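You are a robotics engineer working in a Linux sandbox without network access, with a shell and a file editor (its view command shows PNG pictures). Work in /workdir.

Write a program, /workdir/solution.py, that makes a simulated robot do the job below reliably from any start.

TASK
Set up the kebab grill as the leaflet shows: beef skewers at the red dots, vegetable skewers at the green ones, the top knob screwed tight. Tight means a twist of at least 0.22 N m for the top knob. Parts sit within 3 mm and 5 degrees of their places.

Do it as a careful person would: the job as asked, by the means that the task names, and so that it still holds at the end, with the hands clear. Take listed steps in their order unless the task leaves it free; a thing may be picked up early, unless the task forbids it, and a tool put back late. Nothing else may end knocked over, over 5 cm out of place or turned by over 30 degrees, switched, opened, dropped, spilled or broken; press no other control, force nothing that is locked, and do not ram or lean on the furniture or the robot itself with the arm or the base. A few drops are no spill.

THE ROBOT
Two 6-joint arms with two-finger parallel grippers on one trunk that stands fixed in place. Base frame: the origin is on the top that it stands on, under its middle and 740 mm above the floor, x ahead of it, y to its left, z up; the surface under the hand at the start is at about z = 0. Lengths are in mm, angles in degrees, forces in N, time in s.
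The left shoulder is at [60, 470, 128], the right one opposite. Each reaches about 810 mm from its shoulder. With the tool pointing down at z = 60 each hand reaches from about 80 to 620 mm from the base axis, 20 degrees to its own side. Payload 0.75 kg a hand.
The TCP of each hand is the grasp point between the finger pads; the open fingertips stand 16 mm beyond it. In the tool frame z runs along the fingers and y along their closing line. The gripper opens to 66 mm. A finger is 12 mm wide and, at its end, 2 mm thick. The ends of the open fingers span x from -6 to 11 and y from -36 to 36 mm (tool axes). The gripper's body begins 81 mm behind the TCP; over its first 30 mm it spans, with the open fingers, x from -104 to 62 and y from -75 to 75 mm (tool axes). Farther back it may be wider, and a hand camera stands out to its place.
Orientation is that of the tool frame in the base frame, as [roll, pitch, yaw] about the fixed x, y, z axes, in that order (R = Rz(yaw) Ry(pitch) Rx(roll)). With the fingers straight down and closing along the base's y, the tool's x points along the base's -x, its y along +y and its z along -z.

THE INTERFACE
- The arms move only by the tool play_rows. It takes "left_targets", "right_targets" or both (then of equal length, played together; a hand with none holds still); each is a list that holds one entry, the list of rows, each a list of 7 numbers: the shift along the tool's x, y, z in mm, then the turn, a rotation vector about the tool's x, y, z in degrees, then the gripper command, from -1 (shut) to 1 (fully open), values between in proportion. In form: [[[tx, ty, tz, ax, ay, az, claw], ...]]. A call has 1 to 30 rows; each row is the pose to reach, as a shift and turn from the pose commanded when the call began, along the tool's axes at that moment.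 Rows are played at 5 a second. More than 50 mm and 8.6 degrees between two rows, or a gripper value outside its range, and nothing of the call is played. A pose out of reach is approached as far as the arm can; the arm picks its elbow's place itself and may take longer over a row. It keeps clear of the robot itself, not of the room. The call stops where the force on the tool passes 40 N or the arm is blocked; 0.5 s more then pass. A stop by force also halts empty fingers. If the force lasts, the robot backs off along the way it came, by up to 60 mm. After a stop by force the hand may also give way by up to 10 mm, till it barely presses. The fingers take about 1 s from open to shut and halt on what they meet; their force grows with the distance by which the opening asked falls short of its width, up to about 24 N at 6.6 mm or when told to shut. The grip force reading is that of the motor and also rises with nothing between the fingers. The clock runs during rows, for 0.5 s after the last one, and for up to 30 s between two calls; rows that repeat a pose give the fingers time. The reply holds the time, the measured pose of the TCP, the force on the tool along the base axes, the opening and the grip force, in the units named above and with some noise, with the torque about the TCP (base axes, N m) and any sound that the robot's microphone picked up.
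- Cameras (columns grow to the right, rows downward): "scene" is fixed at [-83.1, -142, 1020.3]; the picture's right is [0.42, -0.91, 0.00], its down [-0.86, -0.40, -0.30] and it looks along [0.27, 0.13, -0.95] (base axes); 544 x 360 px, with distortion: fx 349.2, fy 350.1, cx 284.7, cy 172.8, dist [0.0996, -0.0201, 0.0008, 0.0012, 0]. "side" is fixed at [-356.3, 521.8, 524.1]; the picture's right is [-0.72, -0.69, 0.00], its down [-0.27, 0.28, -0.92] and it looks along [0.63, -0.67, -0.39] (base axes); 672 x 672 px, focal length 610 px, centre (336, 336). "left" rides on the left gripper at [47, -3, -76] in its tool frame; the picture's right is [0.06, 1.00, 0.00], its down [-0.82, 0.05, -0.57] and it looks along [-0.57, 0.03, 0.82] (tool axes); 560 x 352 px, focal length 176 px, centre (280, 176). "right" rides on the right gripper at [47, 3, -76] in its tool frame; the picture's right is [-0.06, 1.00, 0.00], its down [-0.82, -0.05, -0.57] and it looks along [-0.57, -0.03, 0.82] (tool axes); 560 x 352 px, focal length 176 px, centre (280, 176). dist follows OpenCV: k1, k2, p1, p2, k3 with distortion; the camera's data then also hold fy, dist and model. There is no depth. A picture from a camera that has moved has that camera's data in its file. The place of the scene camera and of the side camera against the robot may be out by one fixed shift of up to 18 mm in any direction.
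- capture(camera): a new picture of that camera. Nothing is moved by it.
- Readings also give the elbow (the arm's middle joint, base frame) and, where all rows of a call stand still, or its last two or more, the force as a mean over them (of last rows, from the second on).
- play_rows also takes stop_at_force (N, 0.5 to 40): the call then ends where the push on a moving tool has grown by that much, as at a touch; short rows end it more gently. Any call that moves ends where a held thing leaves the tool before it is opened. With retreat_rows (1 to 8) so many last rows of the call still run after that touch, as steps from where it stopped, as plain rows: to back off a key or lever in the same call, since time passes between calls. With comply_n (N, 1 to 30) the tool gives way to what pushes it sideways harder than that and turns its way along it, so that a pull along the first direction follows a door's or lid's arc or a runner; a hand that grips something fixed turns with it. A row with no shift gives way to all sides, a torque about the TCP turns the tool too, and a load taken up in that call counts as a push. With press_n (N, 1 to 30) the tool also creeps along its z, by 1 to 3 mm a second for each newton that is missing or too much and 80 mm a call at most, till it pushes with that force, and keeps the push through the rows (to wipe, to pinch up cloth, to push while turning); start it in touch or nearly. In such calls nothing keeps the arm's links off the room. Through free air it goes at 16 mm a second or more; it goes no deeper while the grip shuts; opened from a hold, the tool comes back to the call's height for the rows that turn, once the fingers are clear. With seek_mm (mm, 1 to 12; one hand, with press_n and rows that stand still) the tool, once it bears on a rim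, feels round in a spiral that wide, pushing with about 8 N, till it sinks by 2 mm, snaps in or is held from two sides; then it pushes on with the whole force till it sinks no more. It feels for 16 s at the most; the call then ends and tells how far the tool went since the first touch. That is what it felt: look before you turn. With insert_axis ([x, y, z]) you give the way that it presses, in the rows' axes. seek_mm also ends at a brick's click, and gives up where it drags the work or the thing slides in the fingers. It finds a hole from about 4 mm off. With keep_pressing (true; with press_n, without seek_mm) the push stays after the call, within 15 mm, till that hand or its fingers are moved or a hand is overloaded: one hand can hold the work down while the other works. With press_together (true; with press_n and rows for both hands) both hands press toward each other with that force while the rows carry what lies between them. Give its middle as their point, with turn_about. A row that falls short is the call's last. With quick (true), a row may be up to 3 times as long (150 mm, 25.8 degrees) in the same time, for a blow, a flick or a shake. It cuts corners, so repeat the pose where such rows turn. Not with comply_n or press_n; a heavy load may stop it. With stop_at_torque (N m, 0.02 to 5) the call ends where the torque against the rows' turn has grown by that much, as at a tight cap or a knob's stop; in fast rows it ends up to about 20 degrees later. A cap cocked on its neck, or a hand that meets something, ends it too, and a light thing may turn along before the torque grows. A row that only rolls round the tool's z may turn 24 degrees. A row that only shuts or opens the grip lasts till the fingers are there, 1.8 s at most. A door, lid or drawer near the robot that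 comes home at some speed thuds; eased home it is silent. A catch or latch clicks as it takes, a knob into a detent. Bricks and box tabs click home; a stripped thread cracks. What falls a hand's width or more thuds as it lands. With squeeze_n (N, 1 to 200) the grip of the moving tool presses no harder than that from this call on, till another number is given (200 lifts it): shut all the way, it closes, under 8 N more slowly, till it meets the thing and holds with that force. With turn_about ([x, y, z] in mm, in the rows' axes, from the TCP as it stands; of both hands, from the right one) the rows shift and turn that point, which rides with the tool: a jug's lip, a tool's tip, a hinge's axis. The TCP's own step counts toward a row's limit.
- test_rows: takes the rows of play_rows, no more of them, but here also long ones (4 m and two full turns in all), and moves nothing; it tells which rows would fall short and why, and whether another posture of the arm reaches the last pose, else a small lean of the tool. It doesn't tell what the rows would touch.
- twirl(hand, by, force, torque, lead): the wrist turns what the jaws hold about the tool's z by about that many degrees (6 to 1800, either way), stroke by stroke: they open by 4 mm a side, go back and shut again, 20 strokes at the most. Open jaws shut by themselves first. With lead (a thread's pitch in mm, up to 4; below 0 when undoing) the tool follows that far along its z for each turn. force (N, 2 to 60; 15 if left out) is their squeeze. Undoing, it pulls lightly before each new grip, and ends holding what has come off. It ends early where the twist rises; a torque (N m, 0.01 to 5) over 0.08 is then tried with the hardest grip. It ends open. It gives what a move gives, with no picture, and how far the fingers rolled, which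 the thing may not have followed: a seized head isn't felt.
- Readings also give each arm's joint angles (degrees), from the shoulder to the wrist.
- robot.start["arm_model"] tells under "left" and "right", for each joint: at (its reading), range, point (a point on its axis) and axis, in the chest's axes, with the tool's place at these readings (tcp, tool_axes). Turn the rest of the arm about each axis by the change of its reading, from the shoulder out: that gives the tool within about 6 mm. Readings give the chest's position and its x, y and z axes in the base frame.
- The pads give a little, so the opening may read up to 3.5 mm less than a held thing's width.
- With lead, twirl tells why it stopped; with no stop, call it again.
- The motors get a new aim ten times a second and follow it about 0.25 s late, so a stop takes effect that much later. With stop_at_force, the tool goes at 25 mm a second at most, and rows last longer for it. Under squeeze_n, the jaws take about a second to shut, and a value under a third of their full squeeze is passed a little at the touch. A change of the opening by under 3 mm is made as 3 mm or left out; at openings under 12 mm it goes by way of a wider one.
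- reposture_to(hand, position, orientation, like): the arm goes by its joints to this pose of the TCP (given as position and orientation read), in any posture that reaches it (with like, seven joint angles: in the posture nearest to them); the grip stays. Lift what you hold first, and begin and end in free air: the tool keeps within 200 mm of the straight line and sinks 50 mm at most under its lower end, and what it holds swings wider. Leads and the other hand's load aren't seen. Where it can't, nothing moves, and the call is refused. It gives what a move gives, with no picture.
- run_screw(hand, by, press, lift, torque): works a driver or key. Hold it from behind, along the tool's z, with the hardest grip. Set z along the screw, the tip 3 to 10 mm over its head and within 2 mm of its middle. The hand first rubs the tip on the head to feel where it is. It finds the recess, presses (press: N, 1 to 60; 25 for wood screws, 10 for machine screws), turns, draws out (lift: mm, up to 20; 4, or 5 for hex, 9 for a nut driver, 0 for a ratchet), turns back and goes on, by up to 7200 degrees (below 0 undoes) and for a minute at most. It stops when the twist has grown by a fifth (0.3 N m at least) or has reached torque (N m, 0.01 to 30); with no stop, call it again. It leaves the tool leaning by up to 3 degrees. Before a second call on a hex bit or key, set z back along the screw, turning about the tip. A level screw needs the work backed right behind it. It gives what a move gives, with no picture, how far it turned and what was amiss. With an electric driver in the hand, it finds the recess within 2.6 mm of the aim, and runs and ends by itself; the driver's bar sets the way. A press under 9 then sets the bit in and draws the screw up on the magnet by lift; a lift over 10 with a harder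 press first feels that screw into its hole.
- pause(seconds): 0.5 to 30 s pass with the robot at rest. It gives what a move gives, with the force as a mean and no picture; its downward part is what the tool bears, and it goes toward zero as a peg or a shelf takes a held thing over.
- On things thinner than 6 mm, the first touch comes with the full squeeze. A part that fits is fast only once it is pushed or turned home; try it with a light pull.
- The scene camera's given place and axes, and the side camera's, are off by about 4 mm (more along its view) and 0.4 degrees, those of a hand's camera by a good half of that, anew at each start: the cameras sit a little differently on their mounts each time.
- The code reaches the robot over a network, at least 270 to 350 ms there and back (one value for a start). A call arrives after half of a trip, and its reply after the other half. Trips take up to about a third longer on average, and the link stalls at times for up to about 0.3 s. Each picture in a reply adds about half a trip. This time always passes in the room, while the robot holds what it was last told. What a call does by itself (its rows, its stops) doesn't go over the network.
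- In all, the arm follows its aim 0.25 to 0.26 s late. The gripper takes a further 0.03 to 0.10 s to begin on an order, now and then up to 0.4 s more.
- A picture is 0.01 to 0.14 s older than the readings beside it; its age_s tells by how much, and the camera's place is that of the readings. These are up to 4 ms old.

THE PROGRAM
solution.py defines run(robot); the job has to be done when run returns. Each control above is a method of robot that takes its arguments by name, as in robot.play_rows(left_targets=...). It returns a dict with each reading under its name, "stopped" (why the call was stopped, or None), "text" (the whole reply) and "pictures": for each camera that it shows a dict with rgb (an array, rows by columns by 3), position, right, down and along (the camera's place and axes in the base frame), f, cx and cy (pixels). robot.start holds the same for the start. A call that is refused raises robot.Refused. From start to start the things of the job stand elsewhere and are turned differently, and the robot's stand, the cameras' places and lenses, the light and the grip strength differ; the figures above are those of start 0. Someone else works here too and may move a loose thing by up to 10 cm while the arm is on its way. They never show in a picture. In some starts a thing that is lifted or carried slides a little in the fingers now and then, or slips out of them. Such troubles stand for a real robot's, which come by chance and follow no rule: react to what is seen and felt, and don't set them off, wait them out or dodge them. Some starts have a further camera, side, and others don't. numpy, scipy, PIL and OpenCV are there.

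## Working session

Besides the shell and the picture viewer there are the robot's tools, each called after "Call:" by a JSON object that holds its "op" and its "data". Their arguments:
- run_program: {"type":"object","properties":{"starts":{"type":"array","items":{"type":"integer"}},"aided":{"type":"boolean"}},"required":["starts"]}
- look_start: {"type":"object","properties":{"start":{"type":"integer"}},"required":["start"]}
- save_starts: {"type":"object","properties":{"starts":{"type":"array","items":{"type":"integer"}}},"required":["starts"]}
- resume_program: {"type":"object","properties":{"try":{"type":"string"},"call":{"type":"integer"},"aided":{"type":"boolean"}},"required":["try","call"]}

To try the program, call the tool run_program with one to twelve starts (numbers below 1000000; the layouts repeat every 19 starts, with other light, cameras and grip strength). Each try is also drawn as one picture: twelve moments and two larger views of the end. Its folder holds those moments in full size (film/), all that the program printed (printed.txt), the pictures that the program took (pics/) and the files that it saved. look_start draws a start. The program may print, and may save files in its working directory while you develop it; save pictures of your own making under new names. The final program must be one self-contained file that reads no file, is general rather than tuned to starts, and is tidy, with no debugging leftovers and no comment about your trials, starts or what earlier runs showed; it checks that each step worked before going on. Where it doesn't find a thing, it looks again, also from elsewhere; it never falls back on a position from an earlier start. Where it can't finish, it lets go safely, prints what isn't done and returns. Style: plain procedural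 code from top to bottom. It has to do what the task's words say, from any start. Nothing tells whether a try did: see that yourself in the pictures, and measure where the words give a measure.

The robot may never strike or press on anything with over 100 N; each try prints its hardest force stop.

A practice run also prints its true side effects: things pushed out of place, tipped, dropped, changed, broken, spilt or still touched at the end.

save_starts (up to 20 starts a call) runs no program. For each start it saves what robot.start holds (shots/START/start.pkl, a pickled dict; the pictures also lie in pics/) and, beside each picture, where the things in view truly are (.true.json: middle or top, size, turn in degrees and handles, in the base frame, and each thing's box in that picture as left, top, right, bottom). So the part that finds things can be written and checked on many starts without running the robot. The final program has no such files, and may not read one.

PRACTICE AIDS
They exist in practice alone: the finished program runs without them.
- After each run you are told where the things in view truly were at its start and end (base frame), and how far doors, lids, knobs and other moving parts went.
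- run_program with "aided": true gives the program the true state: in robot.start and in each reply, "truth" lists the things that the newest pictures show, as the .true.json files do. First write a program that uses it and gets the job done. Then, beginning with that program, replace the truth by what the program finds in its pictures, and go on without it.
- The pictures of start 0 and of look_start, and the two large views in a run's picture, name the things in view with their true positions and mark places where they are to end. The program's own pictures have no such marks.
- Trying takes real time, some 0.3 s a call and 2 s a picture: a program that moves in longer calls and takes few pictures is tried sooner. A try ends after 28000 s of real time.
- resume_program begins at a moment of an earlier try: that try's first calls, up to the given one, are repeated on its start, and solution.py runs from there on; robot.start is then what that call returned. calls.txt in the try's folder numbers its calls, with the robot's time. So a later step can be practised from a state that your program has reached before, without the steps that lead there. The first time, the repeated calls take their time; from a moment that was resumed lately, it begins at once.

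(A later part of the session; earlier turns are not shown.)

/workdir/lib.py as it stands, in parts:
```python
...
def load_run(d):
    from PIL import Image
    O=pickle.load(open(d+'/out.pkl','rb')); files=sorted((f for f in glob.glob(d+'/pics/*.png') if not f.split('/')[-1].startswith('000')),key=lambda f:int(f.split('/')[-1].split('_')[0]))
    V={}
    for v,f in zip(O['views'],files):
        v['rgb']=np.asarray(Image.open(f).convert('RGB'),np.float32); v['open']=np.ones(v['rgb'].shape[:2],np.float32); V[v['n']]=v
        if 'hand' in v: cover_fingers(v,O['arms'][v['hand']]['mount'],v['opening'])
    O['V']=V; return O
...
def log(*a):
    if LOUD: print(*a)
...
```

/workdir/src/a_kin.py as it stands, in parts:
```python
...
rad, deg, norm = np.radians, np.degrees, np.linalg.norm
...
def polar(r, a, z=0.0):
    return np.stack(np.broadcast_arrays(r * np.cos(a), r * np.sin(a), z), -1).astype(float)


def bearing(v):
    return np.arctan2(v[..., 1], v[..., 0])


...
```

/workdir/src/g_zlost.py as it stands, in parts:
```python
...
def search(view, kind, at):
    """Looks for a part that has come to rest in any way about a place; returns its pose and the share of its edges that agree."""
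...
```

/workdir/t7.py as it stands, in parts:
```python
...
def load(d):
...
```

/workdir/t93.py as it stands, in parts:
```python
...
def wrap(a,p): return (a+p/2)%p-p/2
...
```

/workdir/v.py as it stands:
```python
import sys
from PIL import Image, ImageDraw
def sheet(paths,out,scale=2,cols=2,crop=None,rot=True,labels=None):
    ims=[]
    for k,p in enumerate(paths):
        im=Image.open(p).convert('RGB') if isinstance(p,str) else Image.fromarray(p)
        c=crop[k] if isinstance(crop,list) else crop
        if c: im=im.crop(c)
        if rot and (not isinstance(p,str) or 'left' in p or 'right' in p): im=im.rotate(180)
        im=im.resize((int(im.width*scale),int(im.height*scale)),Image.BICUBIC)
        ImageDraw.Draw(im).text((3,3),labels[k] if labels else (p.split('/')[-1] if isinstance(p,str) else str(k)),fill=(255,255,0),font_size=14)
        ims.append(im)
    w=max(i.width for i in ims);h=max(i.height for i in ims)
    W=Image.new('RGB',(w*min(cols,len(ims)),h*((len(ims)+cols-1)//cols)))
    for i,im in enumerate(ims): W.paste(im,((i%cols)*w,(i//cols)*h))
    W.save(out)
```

View /workdir/view/a.png

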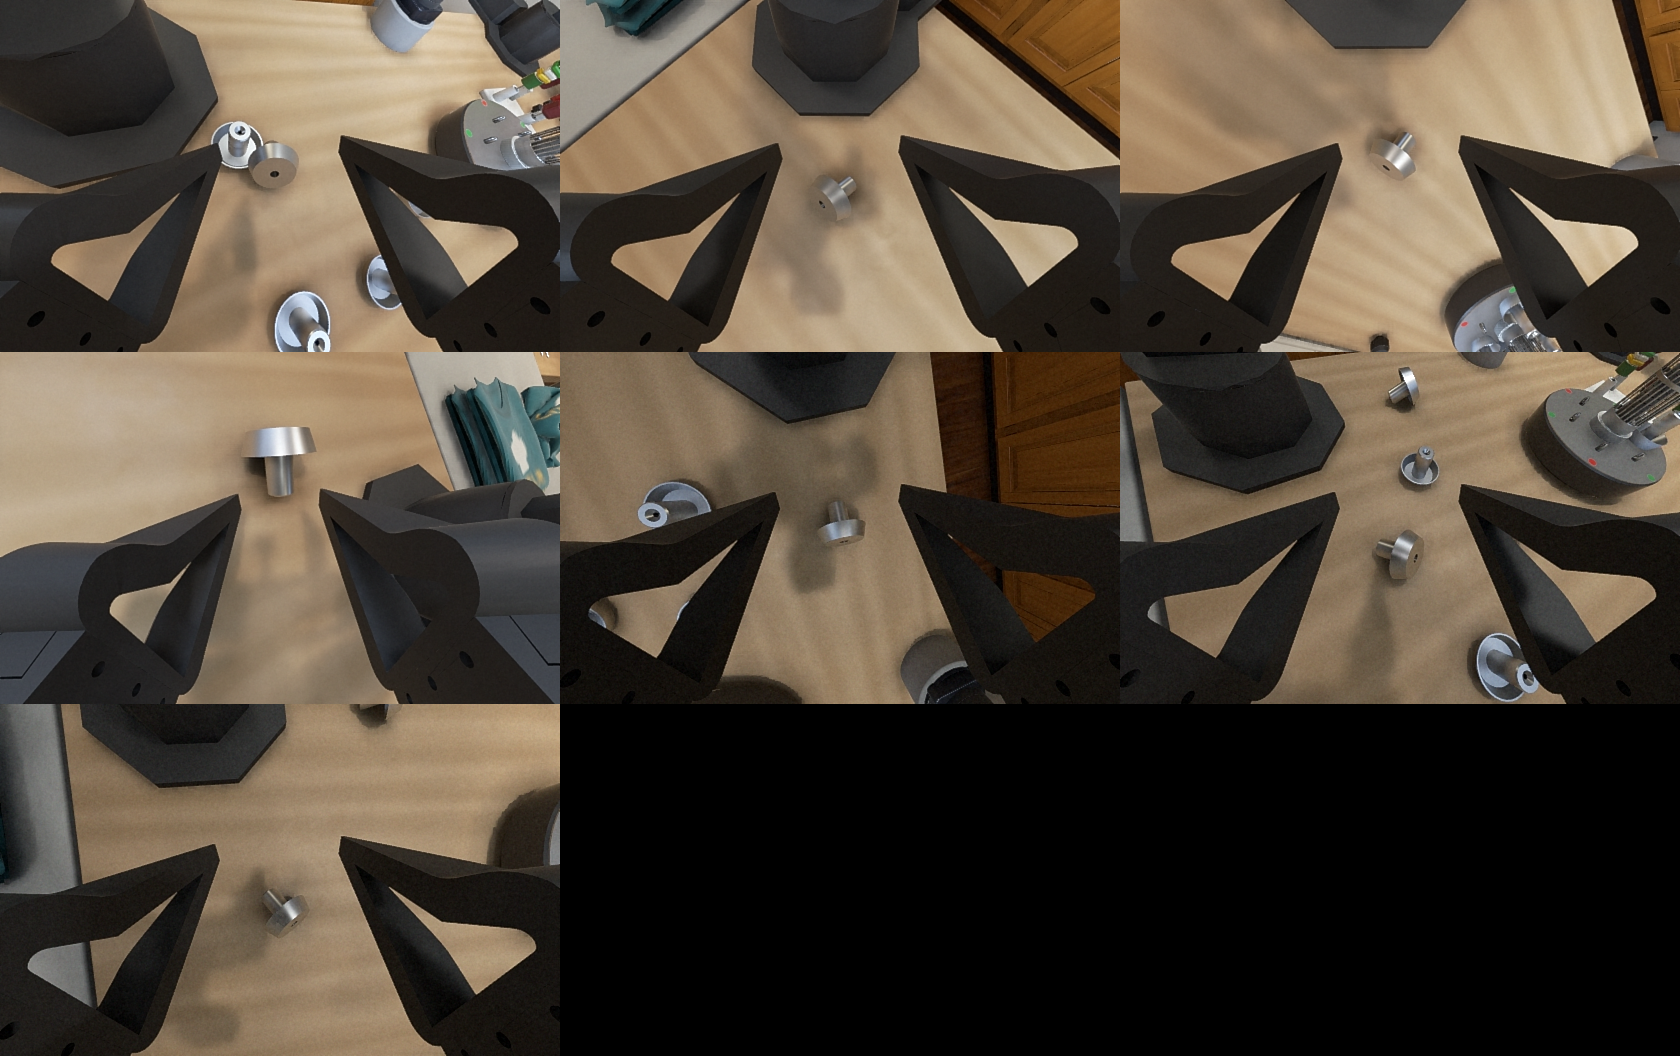

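```bash
cd /workdir; python t74.py runs/019_start{100,111,366,303,304,306} | cut -c1-330; for s in 303 306; do echo == $s; python dig.py . runs/019_start$s | cut -c1-420 | grep -v -E "^$s (cu|co|gu)" ; done
```

```text
00 yawerr -0.5 base [3.2 1.6] star [0. 0.] -0.5 0 | 0v(-0.1,2.7)=2.7/1 1b(1.6,1.2)=2.0/2 2v(0.4,2.3)=2.4/2 3b(0.0,1.7)=1.7/1 4v(0.2,1.5)=1.5/1 5b(-0.1,1.5)=1.5/1 | cups max 0.7 [('co', ((1.0), (-1.0)), 0), ('gu', ((1.0), (-2.0)), 0)]
11 yawerr 0.4 base [ 3.5 -0.3] star [ 0. -1.] -0.4 0 | 0v(2.3,1.2)=2.6/1 1b(-2.0,0.8)=2.1/2 2v(1.3,0.8)=1.5/2 3b(0.2,2.0)=2.0/2 4v(0.4,2.6)=2.6/2 5b(2.6,1.3)=2.9/2 | cups max 1.2 [('co', ((1.0), (0.0)), 0), ('gu', ((1.0), (-1.0)), 0)]
66 yawerr 0.5 base [2.7 2. ] star [-1.  0.] -0.5 0 | 0v(-2.0,1.5)=2.5/2 1b(1.9,2.5)=3.1/1 2v(1.3,1.8)=2.2/2 3b(1.1,0.7)=1.3/2 4v(-0.6,0.9)=1.1/2 5b(-1.0,1.8)=2.1/1 | cups max 1.4 [('co', ((1.0), (0.0)), 0), ('gu', ((1.0), (-1.0)), 0)]
03 yawerr -0.0 base [-6.7  0.6] star [ 0. -1.] -3.0 0 | 0v(-1.4,-2.4)=2.8/2 1b(0.2,-3.4)=3.4/2 2v(1.6,-4.2)=4.5/2 3b(0.7,-2.8)=2.9/2 4v(-0.6,-2.3)=2.4/2 5b(-2.6,-1.5)=3.0/2 | cups max 0.8 [('co', ((0.0), (-1.0)), 0), ('gu', ((1.0), (-2.0)), 0)]
04 yawerr 0.2 base [7.6 1.9] star [1. 0.] -0.2 0 | 0v(0.1,2.7)=2.7/1 1b(0.8,1.5)=1.7/2 2v(0.7,1.8)=1.9/2 3b(0.0,1.7)=1.7/2 4v(-1.4,1.4)=2.0/2 5b(-0.1,2.3)=2.3/2 | cups max 1.6 [('co', ((1.0), (0.0)), 0), ('gu', ((1.0), (1.0)), 0)]
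06 yawerr -0.4 base [ 0.9 -2.2] star [ 1. -1.] -1.6 0 | 0v(0.0,1.6)=1.6/1 1b(1.6,1.1)=1.9/1 2v(-0.5,0.5)=0.7/1 3b(-0.9,0.5)=1.1/1 4v(-1.2,1.7)=2.1/2 5b(0.4,2.2)=2.3/1 | cups max 1.1 [('co', ((0.0), (0.0)), 0), ('gu', ((0.0), (1.0)), 0)]
== 303
303 be2@5 l25u/22 L.60(4) L.64(0) p59 S.84[3.0 z0|72 2.4 q0.9] 34 16 4 1 p60 S.85[-1.0 z-3|1 -0.6 q0.8] | p61 LEFT.76(1.3 6. -0.4)
303 be3@1 l25u/23 L.71(8) L.64(1) p65 S.79[1.0 z-3|94 3.6 q0.6] 32 16 6 0 p66 S.80[-4.0 z-4|18 -3.4 q0.5] | p67 LEFT.74(2.1 5.4 -0.2)
303 be1@3 l25u/18 L.73(5) L.74(2) p71 S.86[3.0 z0|71 2.6 q0.7] 33 16 4 0 p72 S.89[-3.0 z-1|1 -7.0 q0.7] | p73 LEFT.83(2.5 3. -0.1)
303 ve3@4 l25u/15 L.73(2) L.64(1) p77 S.66[1.0 z-4|27 -1.2 q0.8] 33 15 4 1 p78 S.47[1.0 z-6|1 -0.8 q0.7] | p79 LEFT.64(-4.1 -4.3 -0.1) -0 | p80 LEFT.51(-2.8 -2.9 -0.4) -0 | p81 LEFT.47(-0.3 -0.5 -0.1)
303 ve1@0 l25u/19 L.46(8) L.67(0) p85 S.77[3.0 z0|80 2.8 q0.9] 32 16 3 0 p86 S.81[-3.0 z-3|2 -5.0 q0.8] | p87 LEFT.73(-4.1 4.9 -0.1)
303 ve2@2 l25u/23 L.55(6) L.76(1) p91 S.62[-0.0 z-6|120 -1.8 q0.7] 32 15 5 -6 -6 p92 S.53[-0.0 z-1|14 1.0 q0.6] | p93 LEFT.77(-1.4 5.1 -0.8)
303 ve1@0 l25u/17 L.82(0) L.81(0) | p98 LEFT.69(-3.7 5.9 0.)
303 st1@N l20u/13 L.88(3) L.74(1) L.90(1) L.83(0) L.91(2) L.76(1) H.68[-0.1 0. 0.3] 39 31 w31 w31 w32 w27 27 24 w24 w24 44 | p107 TROUBLE the star doesn't go on | p107 PUT DOWN star 1 -20.00 [201.7 -222.2 25. -3
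303 ve3@4 r25u/19 L.76(2) L.74(0) | p114 LEFT.74(-0.2 7.2 -0.2)
303 st1@N r20u/13 L.96(1) L.85(0) L.96(4) L.88(0) L.97(2) L.86(0) H.66[0.4 -0.3 0.2] 36 21 6 -0 3 | p124 LEFT.84(0.6 0.1 -0.7) -1.96 | p126 TROUBLE forced | p126 PINCH star 1 right 20 1 14.24 L.83(1) L.85(0) | p128 PUT DOWN star 1 0.00 [400. -260. 0.6] 1
303 be1@3 r25u/27 L.78(1) L.78(1) | p135 LEFT.71(0.7 6.7 0.)
303 be2@5 r25u/19 L.78(1) L.76(1) | p140 LEFT.80(0.3 5.8 -0.)
303 be3@1 l25u/19 L.76(2) L.83(2) | p145 LEFT.64(1.8 4. -0.1)
303 st1@N r20u/13 L.97(1) L.85(0) L.98(1) L.88(0) H.61[1.8 0.3 -0.2] 37 26 21 w19 w16 15 1 4 | p153 LEFT.62(-2.2 -0.5 0.3) -0.39 | p160 TROUBLE the star isn't seen on its seat
303 kn1@N r20o/11 L.00(1) L.80(0) H.75[0.6 -0.8 -2.6] 14 -2 -2 w-3 -3 3 | p170 LEFT.76(-0.1 -1. -1.7)
== 306
306 be3@1 l25u/21 L.88(4) L.79(2) p73 S.81[-8.0 z1|37 -4.6 q0.9] 32 25 38 p75 S.87[-3.0 z0|46 1.0 q0.9] 30 14 4 -2 p76 S.87[-7.0 z-1|3 -5.2 q0.8] | p77 LEFT.74(1.5 6.7 -0.5)
306 be2@3 l25u/21 L.78(5) L.81(0) p81 S.91[-0.0 z-1|4 3.6 q0.8] 31 26 40 p83 S.81[-1.0 z-1|57 0.2 q0.9] 31 26 40 p85 S.71[-6.0 z-3|63 -3.2 q0.7] 32 26 40 p87 S.84[-7.0 z-3|75 -8.8 q0.8] 32 16 7 -1 p88 S.85[-1.0 z-6|6 -4.8 q0.7] | p89 LEFT.79(-0.3 5.6 -0.3)
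306 be1@5 l25u/19 L.82(5) L.93(1) p93 S.63[-25.2 z-1|2 -28.2 q0.8] 29 16 16 38 p95 S.61[-11.0 z0|3 -14.7 q0.9] 28 16 16 40 p97 S.70[-8.0 z1|2 -6.8 q0.9] 32 16 16 40 p99 S.75[-10.0 z1|2 -12.9 q0.9] 31 16 16 40 p101 S.75[-10.0 z1|3 -8.4 q0.9] 31 16 15 44 p103 S.75[-12.1 z1|0 -14.5 q0.9] 32 16 15 41 p105 S.70[-7.0 z0|7 -8.0 q0.9] 34 14 14 38 | p105 TROUBLE the beef skewer doesn't go on | p105 PUT DOWN beef skewer 1 90.0
306 be1@5 r45u/12 L.00(7) L.00(1) p111 S.74[6.0 z3|10 2.0 q0.7] 32 26 40 p113 S.75[-11.0 z3|27 -8.4 q0.7] 32 16 5 -1 p114 S.85[-0.0 z1|1 -3.8 q0.7] | p115 LEFT.73(6.1 -3.6 -0.3) -0 | p116 LEFT.82(-1. -6.6 0.)
306 ve2@4 l25u/15 L.67(5) L.91(1) p121 S.72[-4.0 z-1|114 -4.8 q0.8] 30 15 4 -2 p122 S.56[-0.0 z-4|5 -0.2 q0.7] | p123 LEFT.74(-1.8 3.7 -0.1)
306 ve1@0 l25u/20 L.76(5) L.86(1) p127 S.83[-3.0 z1|257 -2.4 q0.9] 29 14 2 -0 p128 S.86[-5.0 z-1|3 -6.4 q0.9] | p129 LEFT.71(-1.3 5.1 -0.3)
306 ve3@2 l25u/19 L.71(4) L.83(1) p133 S.60[1.0 z-4|330 -1.2 q0.7] 31 15 2 -1 p134 S.44[-3.0 z-9|15 -4.0 q0.6] | p135 LEFT.62(0.5 5.8 -0.)
306 st1@N l20u/13 L.73(4) L.57(1) L.81(2) L.77(1) H.68[1.4 -4.5 0.9] 34 22 18 w17 w17 43 | p142 TROUBLE the star doesn't go on | p142 PUT DOWN star 1 0.00 [120. -160. 3.8] -0
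306 be1@5 r35u/17 L.69(2) L.71(1) | p149 LEFT.78(-2.4 5.2 0.7)
306 be1@5 r25u/16 L.71(3) L.64(0) | p154 LEFT.52(-0.8 4.4 0.2)
306 st1@N l20u/12 L.73(1) L.62(0) H.75[0.2 -6.3 3.1] 34 20 5 0 3 | p160 LEFT.60(-1. -0.6 -0.3) -2.05
306 kn1@N r20o/12 L.92(2) L.94(1) H.71[-0.5 1.4 -0.4] 14 -1 -1 w-1 -1 3 | p166 LEFT.70(-0.5 1.5 -0.9)
```

```bash
cd /workdir; for s in 303 306; do echo == $s; awk '/handle/&&!f{f=1} f' runs/019_start$s/log.txt | grep -v -E "note|CHECKPOINT|twist|stroke|peer| base |knob at" | cut -c1-150 | head -70; done
```

```text
== 303
461 1045s p95 handle 3 0.80 [ 1.8  6.3 -0. ]
461 1045s p95 handle 5 0.61 [ 0.4  6.4 -0.2]
461 1045s p95 handle 1 0.63 [ 2.3  7.  -1.1]
461 1045s p95 handle 0 0.63 [-5.2  4.6 -1.2]
461 1045s p95 handle 2 0.75 [-1.7  6.2  0.4]
461 1045s p95 handle 4 0.65 [-1.1 -5.1  1. ]
461 1045s p95 MOUNT vegetable skewer 1 0 left 17.97 25.00 under [-53.   25.4  57.  -25.1  95.7  84.1]
464 1052s p96 locate vegetable skewer 1 0.82 [-0.1 -0.4  0.1]
466 1054s p97 locate vegetable skewer 1 0.81 [ 0.1 -0.1  0.1]
470 1060s p97 shut [-0.1  0.5  0.4] 8.80 32.90
476 1068s p98 LEFT vegetable skewer 1 0.69 [-3.7  5.9  0. ] 0.00
481 1078s p100 handle 3 0.70 [-0.8  7.5  0.4]
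481 1078s p100 handle 5 0.67 [ 2.3  7.9 -0.7]
481 1078s p100 handle 1 0.71 [ 3.4  3.7 -0.1]
481 1078s p100 handle 0 0.58 [-2.5  5.4 -0.5]
481 1078s p100 handle 2 0.60 [-3.7  4.5 -0.3]
481 1078s p100 handle 4 0.52 [-2.4 -4.  -0.4]
481 1078s p100 MOUNT star 1 None left 13.27 20.00 under [-43.5  31.4  87.2  13.2  44.3 -36. ]
485 1090s p101 locate star 1 0.88 [ 0.5  3.2 -0.1]
487 1092s p102 locate star 1 0.74 [-0.5  0.4 -0.5]
490 1098s p102 shut [-0.5 -0.1 -0.8] 25.00 33.10
495 1104s p103 locate star 1 0.90 [ 0.4  0.6 -0. ]
497 1107s p104 locate star 1 0.83 [-0.1 -0.2 -0.4]
500 1112s p104 shut [ 0.6 -0.1 -1.1] 25.00 33.20
505 1119s p105 locate star 1 0.91 [ 1.3 -1.6 -0.1]
507 1122s p106 locate star 1 0.76 [-0.5  0.8 -0. ]
510 1127s p106 shut [-0.3  0.2 -0.6] 23.50 32.60
511 1129s p106 bring True 14.37 [-74.1  13.6  62.3  10.   86.5 -29.3]
513 1134s p107 hold star 0.68 [-0.1  0.9  0. ] [-0.3  0.3  0.1]
514 1137s p107   at 38.00 [ 0.7 -0.4 38.6] [-0.2 -1.2  1. ]
517 1141s p107   at 21.00 [-0.8 -0.2 31.4] [ 1.  -2.3  7.3]
518 1146s p107   wiggle 1.50 31.38 [ 0.4 -4.9  6.2]
519 1150s p107   wiggle 3.00 31.46 [ 1.  -5.8  6.2]
520 1155s p107   wiggle 4.50 31.51 [ 1.7 -5.7  6.4]
521 1160s p107   wiggle 6.00 26.94 [ 1.1 -2.3  4.4]
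522 1160s p107   at 21.00 [ 1.8  0.5 26.7] [ 1.2 -3.3  4.9]
523 1162s p107   at 7.00 [ 1.6  0.6 24. ] [ 0.   0.6 10.4]
524 1167s p107   wiggle 1.50 24.38 [ 0.9 -1.3  5.7]
525 1172s p107   wiggle 3.00 23.93 [ 1.  -1.5  7.2]
526 1174s p107   at 46.00 [-0.6 -0.2 44.3] [-1.2  4.6 -5.3]
526 1174s p107 TROUBLE the star doesn't go on
527 1175s p107 bring True 11.18 [-84.6  57.8  30.   24.2  58.9 -38.7]
528 1181s p107 PUT DOWN star 1 -20.00 [ 201.7 -222.2   25.5]
529 1185s p107   at 0.00 [ 1.1  2.  -2.8] [-0.6  4.8  0.7]
536 1202s p108 LOOK FOR star 1 [ 201.7 -218.9    0. ] [((202, -222), 0.41), ((-57, -232), 0.06)]
538 1206s p109 scan [ 202.5 -222.5    0. ] 0.94 [ 204.3 -223.3   -0.6] 0.00
545 1228s p111 handle 3 0.76 [ 0.2  6.7 -0.7]
545 1228s p111 handle 5 0.73 [ 0.7  8.6 -0.3]
545 1228s p111 handle 1 0.73 [ 3.3  5.3 -0. ]
545 1228s p111 handle 0 0.56 [-1.9  5.6  0.3]
545 1228s p111 handle 2 0.55 [-1.2  5.1 -1.2]
545 1228s p111 handle 4 0.76 [-0.8 -5.4 -0.8]
545 1228s p111 MOUNT vegetable skewer 3 4 right 19.48 25.00 under [ 68.1   2.7  89.4  10.   64.8 -24.3]
548 1236s p112 locate vegetable skewer 3 0.76 [-0.3 -1.7 -0. ]
550 1239s p113 locate vegetable skewer 3 0.74 [0.4 0.1 0. ]
555 1246s p113 shut [-0.5  0.   2. ] 8.50 33.00
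560 1253s p114 LEFT vegetable skewer 3 0.74 [-0.2  7.2 -0.2] 0.00
565 1269s p116 handle 3 0.81 [-0.1  6.8 -1.2]
565 1269s p116 handle 5 0.70 [ 1.5  8.3 -1.4]
565 1269s p116 handle 1 0.49 [ 3.7  4.8 -1.1]
565 1269s p116 handle 0 0.55 [-1.4  5.3 -0.1]
565 1269s p116 handle 2 0.85 [-2.2  4.5 -1.3]
565 1269s p116 handle 4 0.71 [-2.7  6.8 -1. ]
565 1269s p116 MOUNT star 1 None right 13.27 20.00 under [ 73.2   5.8 128.8 -23.   55.  125.7]
569 1282s p117 locate star 1 0.96 [ 0.7  0.6 -0.1]
571 1284s p118 locate star 1 0.85 [-0.  -0.4 -0.5]
574 1290s p118 shut [-0.7 -0.6 -1.4] 25.00 33.00
579 1296s p119 locate star 1 0.96 [2.9 2.3 0.2]
581 1299s p120 locate star 1 0.88 [-0.4 -0.3 -0.1]
584 1304s p120 shut [-0.2  0.2 -0.9] 25.00 33.20
== 306
652 1437s p137 handle 5 0.47 [-4.6 -5.3 -0.3]
652 1437s p137 handle 3 0.80 [0.8 5.7 0.2]
652 1437s p137 handle 1 0.49 [ 3.1  9.6 -0.5]
652 1437s p137 handle 0 0.59 [-1.8  9.  -0. ]
652 1437s p137 handle 4 0.46 [-2.2  2.3  0.3]
652 1437s p137 handle 2 0.58 [ 1.4  6.9 -0.5]
652 1437s p137 MOUNT star 1 None left 13.27 20.00 under [-36.4  38.4  73.8  -3.2  48.    8.7]
656 1449s p138 locate star 1 0.73 [ 1.7 -3.2  0.4]
658 1452s p139 locate star 1 0.57 [0.8 0.1 0.5]
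664 1460s p139 shut [-0.9  1.5 -1. ] 25.10 26.30
669 1467s p140 locate star 1 0.81 [ 1.9 -0.9  0.5]
671 1470s p141 locate star 1 0.77 [0.3 0.5 1. ]
677 1478s p141 shut [ 0.3  1.  -0.2] 23.60 27.20
678 1480s p141 bring True 15.27 [-68.7   6.9  71.2   4.3  82.3 -12.3]
680 1486s p142 hold star 0.68 [ 1.4  0.4 -4.5] [0.3 0.9 0.2]
681 1489s p142   at 38.00 [-1.9 -2.5 34.5] [ 1.2 -3.8  1.2]
686 1495s p142   at 21.00 [-0.7  0.2 21.8] [ 0.7 -3.8  2.7]
687 1496s p142   at 7.00 [-1.1  0.1 18.1] [-1.3 -0.3  9.3]
688 1501s p142   wiggle 1.50 17.44 [-0.9 -1.5  6.4]
689 1506s p142   wiggle 3.00 17.14 [ 0.8 -2.7  6.9]
690 1508s p142   at 46.00 [-0.8 -0.5 42.8] [-1.1  3.5 -3.8]
690 1508s p142 TROUBLE the star doesn't go on
691 1509s p142 bring True 22.41 [-84.7  46.2  48.7   0.5  64.2  -2.1]
692 1514s p142 PUT DOWN star 1 0.00 [ 120.  -160.     3.8]
693 1517s p142   at 0.00 [-3.  -4.6 -0.1] [-0.2 -1.3  0.8]
700 1534s p143 LOOK FOR star 1 [ 114.6 -159.7    0. ] [((115, -157), 1.16), ((-57, -115), 0.09), ((432, 335), 0.09)]
702 1538s p144 scan [ 115.  -157.5    0. ] 0.97 [ 114.1 -159.7    2.9] 0.00
709 1561s p146 handle 5 0.60 [-5.  -3.9 -0.1]
709 1561s p146 handle 3 0.66 [ 0.3  6.5 -0.9]
709 1561s p146 handle 1 0.53 [-1.5  8.2  0. ]
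709 1561s p146 handle 0 0.60 [-0.9  7.3 -0.2]
709 1561s p146 handle 4 0.59 [-2.5  4.  -0.6]
709 1561s p146 handle 2 0.73 [-0.1  6.5 -0.8]
709 1561s p146 MOUNT beef skewer 1 5 right 17.91 35.00 under [ 52.5  29.   53.6  34.1  88.9 -75.5]
714 1578s p147 locate beef skewer 1 0.69 [2.1 0.5 0. ]
716 1580s p148 locate beef skewer 1 0.71 [-0.6  0.6  0. ]
719 1585s p148 shut [ 0.1  0.3 -2.2] 8.70 27.00
725 1596s p149 LEFT beef skewer 1 0.78 [-2.4  5.2  0.7] -0.00
730 1611s p151 handle 5 0.57 [-3.4  2.1 -0.1]
730 1611s p151 handle 3 0.73 [-0.2  6.5 -0.4]
730 1611s p151 handle 1 0.79 [-1.1  7.4  0.1]
730 1611s p151 handle 0 0.65 [-0.9  7.4 -0.1]
730 1611s p151 handle 4 0.52 [-4.2  3.6 -0.4]
730 1611s p151 handle 2 0.66 [-0.5  6.7  0.2]
730 1611s p151 MOUNT beef skewer 1 5 right 16.64 25.00 under [ 57.4  26.2  54.9  19.8  83.6 -52.2]
734 1624s p152 locate beef skewer 1 0.71 [0.8 2.5 0. ]
736 1626s p153 locate beef skewer 1 0.64 [-0.1  0.4  0. ]
740 1632s p153 shut [-0.1 -0.5  0.5] 8.70 26.70
744 1640s p154 LEFT beef skewer 1 0.52 [-0.8  4.4  0.2] -0.00
750 1661s p156 handle 5 0.66 [-1.5  4.3 -0.7]
750 1661s p156 handle 3 0.76 [ 0.3  4.6 -0.6]
750 1661s p156 handle 1 0.43 [-1.4  5.7 -0.1]
750 1661s p156 handle 0 0.52 [-1.5  8.3 -0.8]
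750 1661s p156 handle 4 0.52 [-3.1  2.1  0.6]
750 1661s p156 handle 2 0.54 [ 0.5  6.5 -0.9]
750 1661s p156 MOUNT star 1 None left 12.87 20.00 under [-85.3  49.7  52.6   0.9  57.8  -2.6]
753 1668s p157 locate star 1 0.73 [-1.3  0.3 -0.3]
755 1670s p158 locate star 1 0.62 [ 0.  -0.2 -0.4]
761 1678s p158 shut [ 0.4  0.8 -1.1] 23.60 27.20
762 1681s p158 bring True 17.07 [-68.7   7.1  70.4   4.2  83.  -12.2]
764 1686s p159 hold star 0.75 [ 0.2  0.1 -6.3] [0.4 3.1 0.3]
765 1690s p159   at 38.00 [-2.8  1.  33.8] [ 1.6 -4.8  1.4]
769 1695s p159   at 21.00 [-0.2  0.5 19.8] [ 1.2 -4.6  1. ]
770 1697s p159   at 7.00 [-0.3 -0.3  5.1] [-0.2 -4.3  1.7]
771 1698s p159   at -7.00 [ 0.2 -0.6  0.3] [ 0.2 -1.4  5.2]
772 1701s p159   at 0.00 [-0.5 -0.2  3.1] [-0.2 -0.4 -1.8]
775 1705s p160 LEFT star 1 0.60 [-1.  -0.6 -0.3] -2.05
780 1717s p162 handle 5 0.92 [-1.   2.  -0.2]
780 1717s p162 handle 3 0.59 [ 1.1  2.5 -0.2]
780 1717s p162 handle 1 0.68 [-0.6  5.  -0.1]
```

```bash
cd /workdir; awk '/ p15[2-9] | p16[0-9] /' runs/019_start303/log.txt | grep -v -E "note|twist|stroke|peer|knob at" | cut -c1-150 | head -70; grep -h -E "LEFT star|rings|trued" runs/019_start{100,111,366,304,306}/log.txt | cut -c1-140
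```

```text
735 1642s p152 hold star 0.61 [1.8 0.  0.3] [ 0.1 -0.2  0.4]
735 1642s p152 base 0.00 7 [0. 0. 0. 0.]
736 1645s p152   at 38.00 [ 0.7 -0.8 36.8] [2.8 6.1 2.8]
741 1651s p152   at 21.00 [-1.4  0.6 26.2] [2.7 4.9 4. ]
742 1653s p152   at 7.00 [-1.5  0.8 21. ] [3.1 3.7 9.2]
743 1658s p152   wiggle 1.50 18.51 [3.1 4.1 3.3]
744 1662s p152   wiggle 3.00 16.22 [1.9 4.5 3.6]
745 1664s p152   at 7.00 [-1.6  0.2 14.8] [2.8 3.9 5. ]
746 1665s p152   at -7.00 [-1.7  0.3  1.4] [2.6 1.8 6.6]
747 1667s p152   at 0.00 [-1.7  0.1  4.3] [-1.5 -1.8 -8. ]
750 1671s p153 LEFT star 1 0.62 [-2.2 -0.5  0.3] -0.39
750 1671s p153 base 0.00 4 [0. 0. 0. 0.]
750 1671s p153 CHECKPOINT step
757 1690s p155 base 0.97 89 [-1.5  1.   0.1  0.1]
757 1690s p155 base 0.90 10 [-0.5  1.   0.  -0. ]
757 1690s p155 handle 3 0.92 [1.9 4.9 0.5]
757 1690s p155 handle 5 0.63 [ 0.3  4.6 -0.5]
757 1690s p155 handle 1 0.96 [-4.1  4.6 -0.6]
757 1690s p155 handle 0 0.66 [-7.3 -2.6  0.9]
757 1690s p155 handle 2 0.92 [-2.8  1.3 -0.4]
757 1690s p155 handle 4 0.71 [ 3.7  0.2 -0. ]
757 1690s p155 rings 0.67 [-1.7  0.4 -0.1] -0.53 [5.9 6.6 5.  6.1 4.  4. ]
757 1690s p155 CHECKPOINT step
757 1690s p155 TRUE left 11.52 20.00 -0.53 [-55.1  12.2  75.7 -19.6  88.   78.1]
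766 1713s p155 caged [0.2 0.3 0.3] 26.50
769 1717s p156 trued 0.52 [-2.2  0.7 -2.2] -1.80 2.33
775 1727s p156 caged [-1.2  0.1  0. ] 26.50
778 1731s p157 trued 0.51 [-1.1  1.3  0.2] -3.00 -4.56
782 1738s p157 caged [-0.5  0.2  0.6] 25.50
785 1742s p158 trued 0.59 [-0.8  1.6  0.5] -1.80 -4.86
788 1749s p158 caged [-0.5 -0.4  1.2] 25.50
791 1752s p159 trued 0.54 [-1.4  1.6  0. ] -0.60 -3.79
791 1752s p159 CHECKPOINT step
791 1752s p159 TRUE left 12.44 40.00 -3.79 [-46.5  10.7  84.6 -40.2  83.8  90.9]
799 1765s p159 caged [-0.3 -0.8  1.6] 25.50
802 1768s p160 trued 0.53 [2.  4.1 1.6] -1.80 -7.67
802 1768s p160 TROUBLE the star isn't seen on its seat
802 1768s p160 CHECKPOINT trouble
808 1786s p161 base 0.85 115 [-0.7  0.9  0.2  0.4]
808 1786s p161 BASE AT [227.3  17.6  -0.4] 8.98
810 1790s p162 LOOK FOR star 1 [228.6  22.    0. ] []
813 1800s p163 scan [227.3  17.6 221.6] 0.73 [226.6  16.4 221.6] 0.79
821 1830s p165 base 1.00 8 [-0.7 -0.3 -0.   0. ]
821 1830s p165 base 1.00 45 [-0.5 -0.2 -0.  -0.1]
821 1830s p165 handle 3 0.96 [-0.1 -4.6 -1.3]
821 1830s p165 handle 5 0.94 [ 0.7 -6.1 -0.8]
821 1830s p165 handle 1 0.76 [-3.2 -3.3 -0.3]
821 1830s p165 handle 0 0.77 [-2.4 -5.  -1.5]
821 1830s p165 handle 2 0.54 [-4.9 -4.7 -1.4]
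821 1830s p165 handle 4 0.87 [ 3.3 -6.3 -1.5]
821 1830s p165 rings 0.62 [-0.4 -1.  -0.1] -4.47 [1.  0.7 2.5 1.9 3. ]
821 1830s p165 CHECKPOINT step
821 1830s p165 TRUE left 12.04 40.00 -4.47 [-46.6  10.2  85.2 -40.2  83.4  90.6]
829 1848s p165 caged [0.7 0.4 0.2] 25.50
832 1852s p166 trued 0.50 [-1.2 -0.3  0.4] -1.80 -3.33
832 1852s p166 CHECKPOINT step
832 1852s p166 MOUNT knob 1 None right 11.99 20.00 over [  40.5   31.7   87.   -10.1   42.9 -153.2]
837 1870s p167 locate knob 1 1.00 [ 0.6  0.3 -0.1]
839 1872s p168 locate knob 1 0.80 [ 0.2 -0.  -0.1]
842 1877s p168 shut [ 0.  -0.3 -1.4] 30.50 33.00
843 1879s p168 bring True 23.30 [  74.4   21.7   49.7   -8.6   90.  -156.1]
845 1884s p169 hold knob 0.75 [ 0.6  0.4 -0.8] [ 0.  -2.6  0. ]
845 1884s p169 base 0.00 0 [0. 0. 0. 0.]
846 1887s p169   at 14.00 [ 1.2 -0.9 13.9] [1.9 5.9 2.3]
849 1891s p169   at -3.00 [-0.8 -0.  -2.5] [1.5 4.8 1.4]
850 1892s p169   at -7.00 [-0.8  0.  -2.5] [2.  4.4 4.6]
851 1897s p169   wiggle 2.00 -2.69 [-0.7 -5.8  3.1]
852 1898s p169   at -7.00 [-0.7  0.  -2.7] [-1.  -5.9  0.7]
853 1899s p169   at 0.00 [-0.8  0.   3. ] [-1.  -6.4 -2.2]
525 1217s p111 LEFT star 1 0.85 [ 0.3 -0.2  1.1] -1.61
533 1246s p113 rings 0.77 [ 0.2  0.3 -0.1] -1.50 [4.7 4.3 4.4 4.2 4.7 4.3]
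553 1184s p111 LEFT star 1 0.60 [ 0.7  0.4 -0.1] -1.43
560 1204s p113 rings 0.88 [-0.4 -1.1 -0.3] -1.17 [4.6 4.3 4.1 4.3 4.6 5. ]
476 1075s p94 LEFT star 1 0.93 [ 0.1 -0.6  0.9] -1.51
482 1094s p96 rings 0.77 [ 0.4 -0.2  0.3] -1.39 [4.5 4.1 4.9 4.8 4.7 4.5]
591 1371s p137 LEFT star 1 0.52 [ 1.2 -0.1 -0.3] -0.66
599 1398s p139 rings 0.73 [ 0.1 -1.7 -0.3] -1.23 [4.4 5.  4.7 4.8 4.4 4.5]
775 1705s p160 LEFT star 1 0.60 [-1.  -0.6 -0.3] -2.05
780 1717s p162 rings 0.71 [-1.   0.1  0.6] -2.16 [5.1 4.9 6.3 4.9 5.4 4.7]
```

```bash
cd /workdir; cat > t99.py <<'E'
from lib import *
import re
for d in sys.argv[1:]:
    O=pickle.load(open(d+'/out.pkl','rb')); L=open(d+'/log.txt').read().split('\n')
    ev=[(int(l.split()[2][1:]),l) for l in L if re.search('LEFT star| rings |trued|LEFT knob|MOUNT knob',l)]
    print(d)
    for n,l in ev+[(max(O['truth']),'0 0 0 end')]:
        tr=O['truth'].get(n) or []
        b=[t for t in tr if 'base' in t['name']]; st=[t for t in tr if 'star' in t['name']]
        out=''
        if b and st:
            b=b[0]; st=st[0]; c=np.array(b['centre'][:2]); y0=rad(b['yaw']+90)
            out='star-base %d  c %s'%(deg(wrap(rad(st['yaw']-b['yaw']),np.pi/3)).round(),np.array(st['centre'][:2])-c)
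            ts=[]
            cups=[np.array(t['centre'][:2]) for t in tr if 'cup' in t['name']]
            for t in tr:
                if 'skewer' in t['name'] and cups:
                    p=np.array(t['centre'][:2]); cu=min(cups,key=lambda x:norm(x-p))
                    if norm(cu-p)<10: a=bearing(cu-c); ts.append(((p-cu)@polar(1,a+np.pi/2)[:2],norm(p-cu)))
            if ts: out+=' n%d tang %.1f mean|.| %.1f'%(len(ts),*np.mean(ts,0))
        print('  p%d'%n,' '.join(l.split()[3:])[:60],'||',out)
E
python t99.py runs/019_start{100,111,366,304,306,303}; python - <<'E'
import pickle
O=pickle.load(open('/workdir/runs/019_start100/out.pkl','rb')); tr=O['truth'][max(O['truth'])]
for t in tr:
    if 'star' in t['name'] or 'base' in t['name'] or 'skewer 1' in t['name']: print(t)
E
```

```text
runs/019_start100
  p111 LEFT star 1 0.85 [ 0.3 -0.2 1.1] -1.61 || star-base -2  c [0. 0.] n6 tang 1.3 mean|.| 1.4
  p113 rings 0.77 [ 0.2 0.3 -0.1] -1.50 [4.7 4.3 4.4 4.2 4.7 4.3] || star-base -2  c [0. 0.] n6 tang 1.3 mean|.| 1.4
  p113 MOUNT knob 1 None right 11.69 20.00 over [ 32.7 26.2 96.9 9. || star-base -2  c [0. 0.] n6 tang 1.3 mean|.| 1.4
  p117 LEFT knob 1 0.81 [ 0.1 -0.3 -1.4] -0.00 || star-base -2  c [0. 1.] n6 tang 1.5 mean|.| 1.7
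  p123 end || star-base -1  c [0. 0.] n6 tang 1.7 mean|.| 1.8
runs/019_start111
  p111 LEFT star 1 0.60 [ 0.7 0.4 -0.1] -1.43 || star-base -1  c [-1. -1.] n6 tang 1.0 mean|.| 1.5
  p113 rings 0.88 [-0.4 -1.1 -0.3] -1.17 [4.6 4.3 4.1 4.3 4.6 5. ] || star-base -1  c [-1. -1.] n6 tang 1.0 mean|.| 1.5
  p113 MOUNT knob 1 None right 10.46 20.00 over [ 38.7 34.4 82.5 5. || star-base -1  c [-1. -1.] n6 tang 1.0 mean|.| 1.5
  p117 LEFT knob 1 0.81 [-0.6 -0.6 -1.3] 0.00 || star-base -1  c [ 0. -1.] n6 tang 1.6 mean|.| 1.8
  p123 end || star-base 0  c [ 0. -1.] n6 tang 1.9 mean|.| 2.5
runs/019_start366
  p94 LEFT star 1 0.93 [ 0.1 -0.6 0.9] -1.51 || star-base -1  c [-1.  0.] n6 tang 1.3 mean|.| 1.5
  p96 rings 0.77 [ 0.4 -0.2 0.3] -1.39 [4.5 4.1 4.9 4.8 4.7 4.5] || star-base -1  c [-1.  0.] n6 tang 1.3 mean|.| 1.5
  p96 MOUNT knob 1 None right 12.04 20.00 over [ 37.4 26. 97.1 -9. || star-base -1  c [-1.  0.] n6 tang 1.3 mean|.| 1.5
  p100 LEFT knob 1 0.72 [ 0.5 0.1 -1.1] -0.00 || star-base -1  c [-1.  0.] n6 tang 1.3 mean|.| 1.5
  p106 end || star-base 0  c [-1.  0.] n6 tang 1.6 mean|.| 2.0
runs/019_start304
  p137 LEFT star 1 0.52 [ 1.2 -0.1 -0.3] -0.66 || star-base -1  c [ 0. -1.] n6 tang 1.2 mean|.| 1.3
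  p139 rings 0.73 [ 0.1 -1.7 -0.3] -1.23 [4.4 5. 4.7 4.8 4.4 4.5] || star-base -1  c [ 0. -1.] n6 tang 1.2 mean|.| 1.3
  p139 MOUNT knob 1 None right 7.89 28.00 over [ 39.3 53.2 49.4 28. || star-base -1  c [ 0. -1.] n6 tang 1.2 mean|.| 1.3
  p143 LEFT knob 1 0.66 [-0.3 -0.9 -1.9] 0.00 || star-base -1  c [ 0. -1.] n6 tang 1.5 mean|.| 1.7
  p150 end || star-base 0  c [1. 0.] n6 tang 2.3 mean|.| 2.5
runs/019_start306
  p160 LEFT star 1 0.60 [-1. -0.6 -0.3] -2.05 || star-base -2  c [0. 0.] n6 tang 1.2 mean|.| 1.3
  p162 rings 0.71 [-1. 0.1 0.6] -2.16 [5.1 4.9 6.3 4.9 5.4 4.7] || star-base -2  c [0. 0.] n6 tang 1.2 mean|.| 1.3
  p162 MOUNT knob 1 None right 12.98 20.00 over [ 42.8 36.6 77.5 -6 || star-base -2  c [0. 0.] n6 tang 1.2 mean|.| 1.3
  p166 LEFT knob 1 0.70 [-0.5 1.5 -0.9] 0.00 || star-base -2  c [0. 0.] n6 tang 1.2 mean|.| 1.3
  p171 end || star-base -2  c [ 1. -1.] n6 tang 1.6 mean|.| 1.9
runs/019_start303
  p124 LEFT star 1 0.84 [ 0.6 0.1 -0.7] -1.96 || star-base -2  c [0. 1.] n6 tang 0.3 mean|.| 1.2
  p126 rings 0.57 [ 0.8 -0.9 -0.1] -1.92 [4.8 6.9 4.9] || star-base -2  c [0. 1.] n6 tang 0.3 mean|.| 1.2
  p153 LEFT star 1 0.62 [-2.2 -0.5 0.3] -0.39 || star-base -1  c [0. 0.] n6 tang 0.9 mean|.| 2.2
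  p155 rings 0.67 [-1.7 0.4 -0.1] -0.53 [5.9 6.6 5. 6.1 4. 4. ] || star-base -1  c [0. 0.] n6 tang 0.9 mean|.| 2.2
  p156 trued 0.52 [-2.2 0.7 -2.2] -1.80 2.33 || star-base -2  c [ 0. -1.] n6 tang 0.6 mean|.| 2.1
  p157 trued 0.51 [-1.1 1.3 0.2] -3.00 -4.56 || star-base -4  c [ 0. -1.] n6 tang -0.3 mean|.| 1.8
  p158 trued 0.59 [-0.8 1.6 0.5] -1.80 -4.86 || star-base -5  c [ 0. -1.] n6 tang -2.4 mean|.| 2.8
  p159 trued 0.54 [-1.4 1.6 0. ] -0.60 -3.79 || star-base -4  c [ 0. -1.] n6 tang -2.4 mean|.| 2.8
  p160 trued 0.53 [2. 4.1 1.6] -1.80 -7.67 || star-base -4  c [ 0. -1.] n6 tang -2.4 mean|.| 2.8
  p165 rings 0.62 [-0.4 -1. -0.1] -4.47 [1. 0.7 2.5 1.9 3. ] || star-base -4  c [ 0. -1.] n6 tang -2.4 mean|.| 2.8
  p166 trued 0.50 [-1.2 -0.3 0.4] -1.80 -3.33 || star-base -3  c [ 0. -1.] n6 tang -2.4 mean|.| 2.7
  p166 MOUNT knob 1 None right 11.99 20.00 over [ 40.5 31.7 87. -10 || star-base -3  c [ 0. -1.] n6 tang -2.4 mean|.| 2.7
  p170 LEFT knob 1 0.76 [-0.1 -1. -1.7] -0.00 || star-base -3  c [ 0. -1.] n6 tang -2.4 mean|.| 2.7
  p175 end || star-base -3  c [ 0. -1.] n6 tang -2.5 mean|.| 3.0
{'name': 'kebab grill base', 'centre': [273.0, -15.0, 127.0], 'size': [206.0, 206.0, 254.0], 'yaw': -93.0, 'tilt': 0, 'foot_top_z': [0.0, 254.0]}
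{'name': 'top star', 'centre': [273.0, -15.0, 230.0], 'size': [128.0, 145.0, 16.0], 'yaw': 26.0, 'tilt': 0, 'foot_top_z': [222.0, 238.0]}
```

```bash
cd /workdir; awk '/ p(89|9[0-5]) /' runs/019_start306/log.txt | grep -v -E "note" | cut -c1-150 | head -40; cat > t100.py <<'E'
from lib import *
d=sys.argv[1]; O=load_run(d); ims=[]
for n in map(int,sys.argv[2:]):
    v=O['V'][n]; ims.append(cv2.resize(np.clip(v['rgb'],0,255).astype(np.uint8),(784,493),interpolation=cv2.INTER_CUBIC))
    cv2.putText(ims[-1],'p%d %s'%(n,v.get('hand','scene')),(5,20),0,0.7,(255,255,0),2)
while len(ims)%2: ims.append(0*ims[0])
from PIL import Image
Image.fromarray(np.vstack([np.hstack(ims[i:i+2]) for i in range(0,len(ims),2)])).save('view/a.png')
E
python t100.py runs/019_start306 92 93 94 99; python - <<'E'
import pickle
O=pickle.load(open('/workdir/runs/019_start306/out.pkl','rb'))
for n in (91,92,93,94,95,97,99,101,105):
    print(n,[(t['centre'],t['tilt'],t['yaw'],t['foot_top_z']) for t in O['truth'][n] if 'beef' in t['name'] and t['centre'][2]>160])
print([(t['centre']) for t in O['truth'][93] if 'cup' in t['name'] or 'base' in t['name']])
E
```

```text
413 963s p89 LEFT beef skewer 2 0.79 [-0.3  5.6 -0.3] -0.00
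413 963s p89 base 0.77 56 [0.2 0.4 0.  0. ]
413 963s p89 CHECKPOINT step
413 963s p89 MOUNT beef skewer 1 5 left 19.43 25.00 under [-34.2  -6.7 108.9 -22.7  65.   63.2]
417 974s p90 locate beef skewer 1 0.82 [ 1.4 -4.4  0. ]
419 976s p91 locate beef skewer 1 0.93 [ 0.6 -0.2  0. ]
425 984s p91 shut [0.2 0.9 4.1] 8.50 27.40
426 987s p91 bring True 21.48 [-54.2  26.4  46.6 -22.9  97.4  64.7]
428 990s p92 base 0.93 30 [-0.8  0.  -0.2 -0.2]
429 997s p92 peer right 1.00 152.11 [ 0.8 -0.5  0.2] 0.90
430 997s p93 base 0.72 61 [ 2.2 -1.2 -1.   0. ]
430 997s p93 side 0.63 -25.20 -1.50 rod 2.19 -28.22 square 0.86
431 1001s p93   at 33.00 [-2.7 -2.1 29.2] [ 3.5 -4.3  1.9]
436 1007s p93   at 16.00 [ 1.9 -0.6 15.8] [ 3.  -4.   3.4]
437 1009s p93   at 4.50 [ 4.3 -4.5 15.7] [ 3.2 -3.   9.2]
438 1011s p93   at 42.00 [-0.1  0.2 37.5] [-4.2  3.5 -3.7]
439 1011s p94 base 1.00 8 [-0.  -0.2  0.  -0. ]
441 1021s p94 peer right 1.00 211.39 [ 0.8 -0.6 -0. ] 0.98
442 1021s p95 base 0.64 110 [ 2.4 -0.9 -0.3  0.2]
442 1021s p95 side 0.61 -11.09 0.00 rod 2.65 -14.72 square 0.97
443 1024s p95   at 33.00 [ 1.   1.2 28.3] [ 4.1 -4.3  1.5]
447 1029s p95   at 16.00 [ 1.5 -1.  16. ] [ 4.1 -4.4  2.5]
448 1031s p95   at 4.50 [ 2.5 -5.9 15.8] [ 1.3 -3.1  7.5]
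449 1033s p95   at 42.00 [-0.4 -0.9 40.3] [-4.3  4.2 -2.8]
91 []
92 [([293.0, 31.0, 167.0], 9, -124.0, [71.0, 264.0])]
93 [([293.0, 30.0, 168.0], 9, -124.0, [72.0, 264.0])]
94 [([290.0, 25.0, 165.0], 5, -124.0, [69.0, 262.0])]
95 [([291.0, 24.0, 166.0], 4, -124.0, [70.0, 262.0])]
97 [([289.0, 24.0, 169.0], 5, -124.0, [72.0, 265.0])]
99 [([289.0, 24.0, 169.0], 4, -124.0, [72.0, 265.0])]
101 [([289.0, 22.0, 168.0], 4, -126.0, [72.0, 264.0])]
105 [([292.0, 21.0, 171.0], 5, -126.0, [75.0, 267.0])]
[[240.0, 50.0, 127.0], [186.0, 23.0, 66.0], [190.0, 84.0, 66.0], [244.0, 111.0, 66.0], [295.0, 77.0, 66.0], [237.0, -9.0, 66.0], [290.0, 18.0, 66.0]]
```

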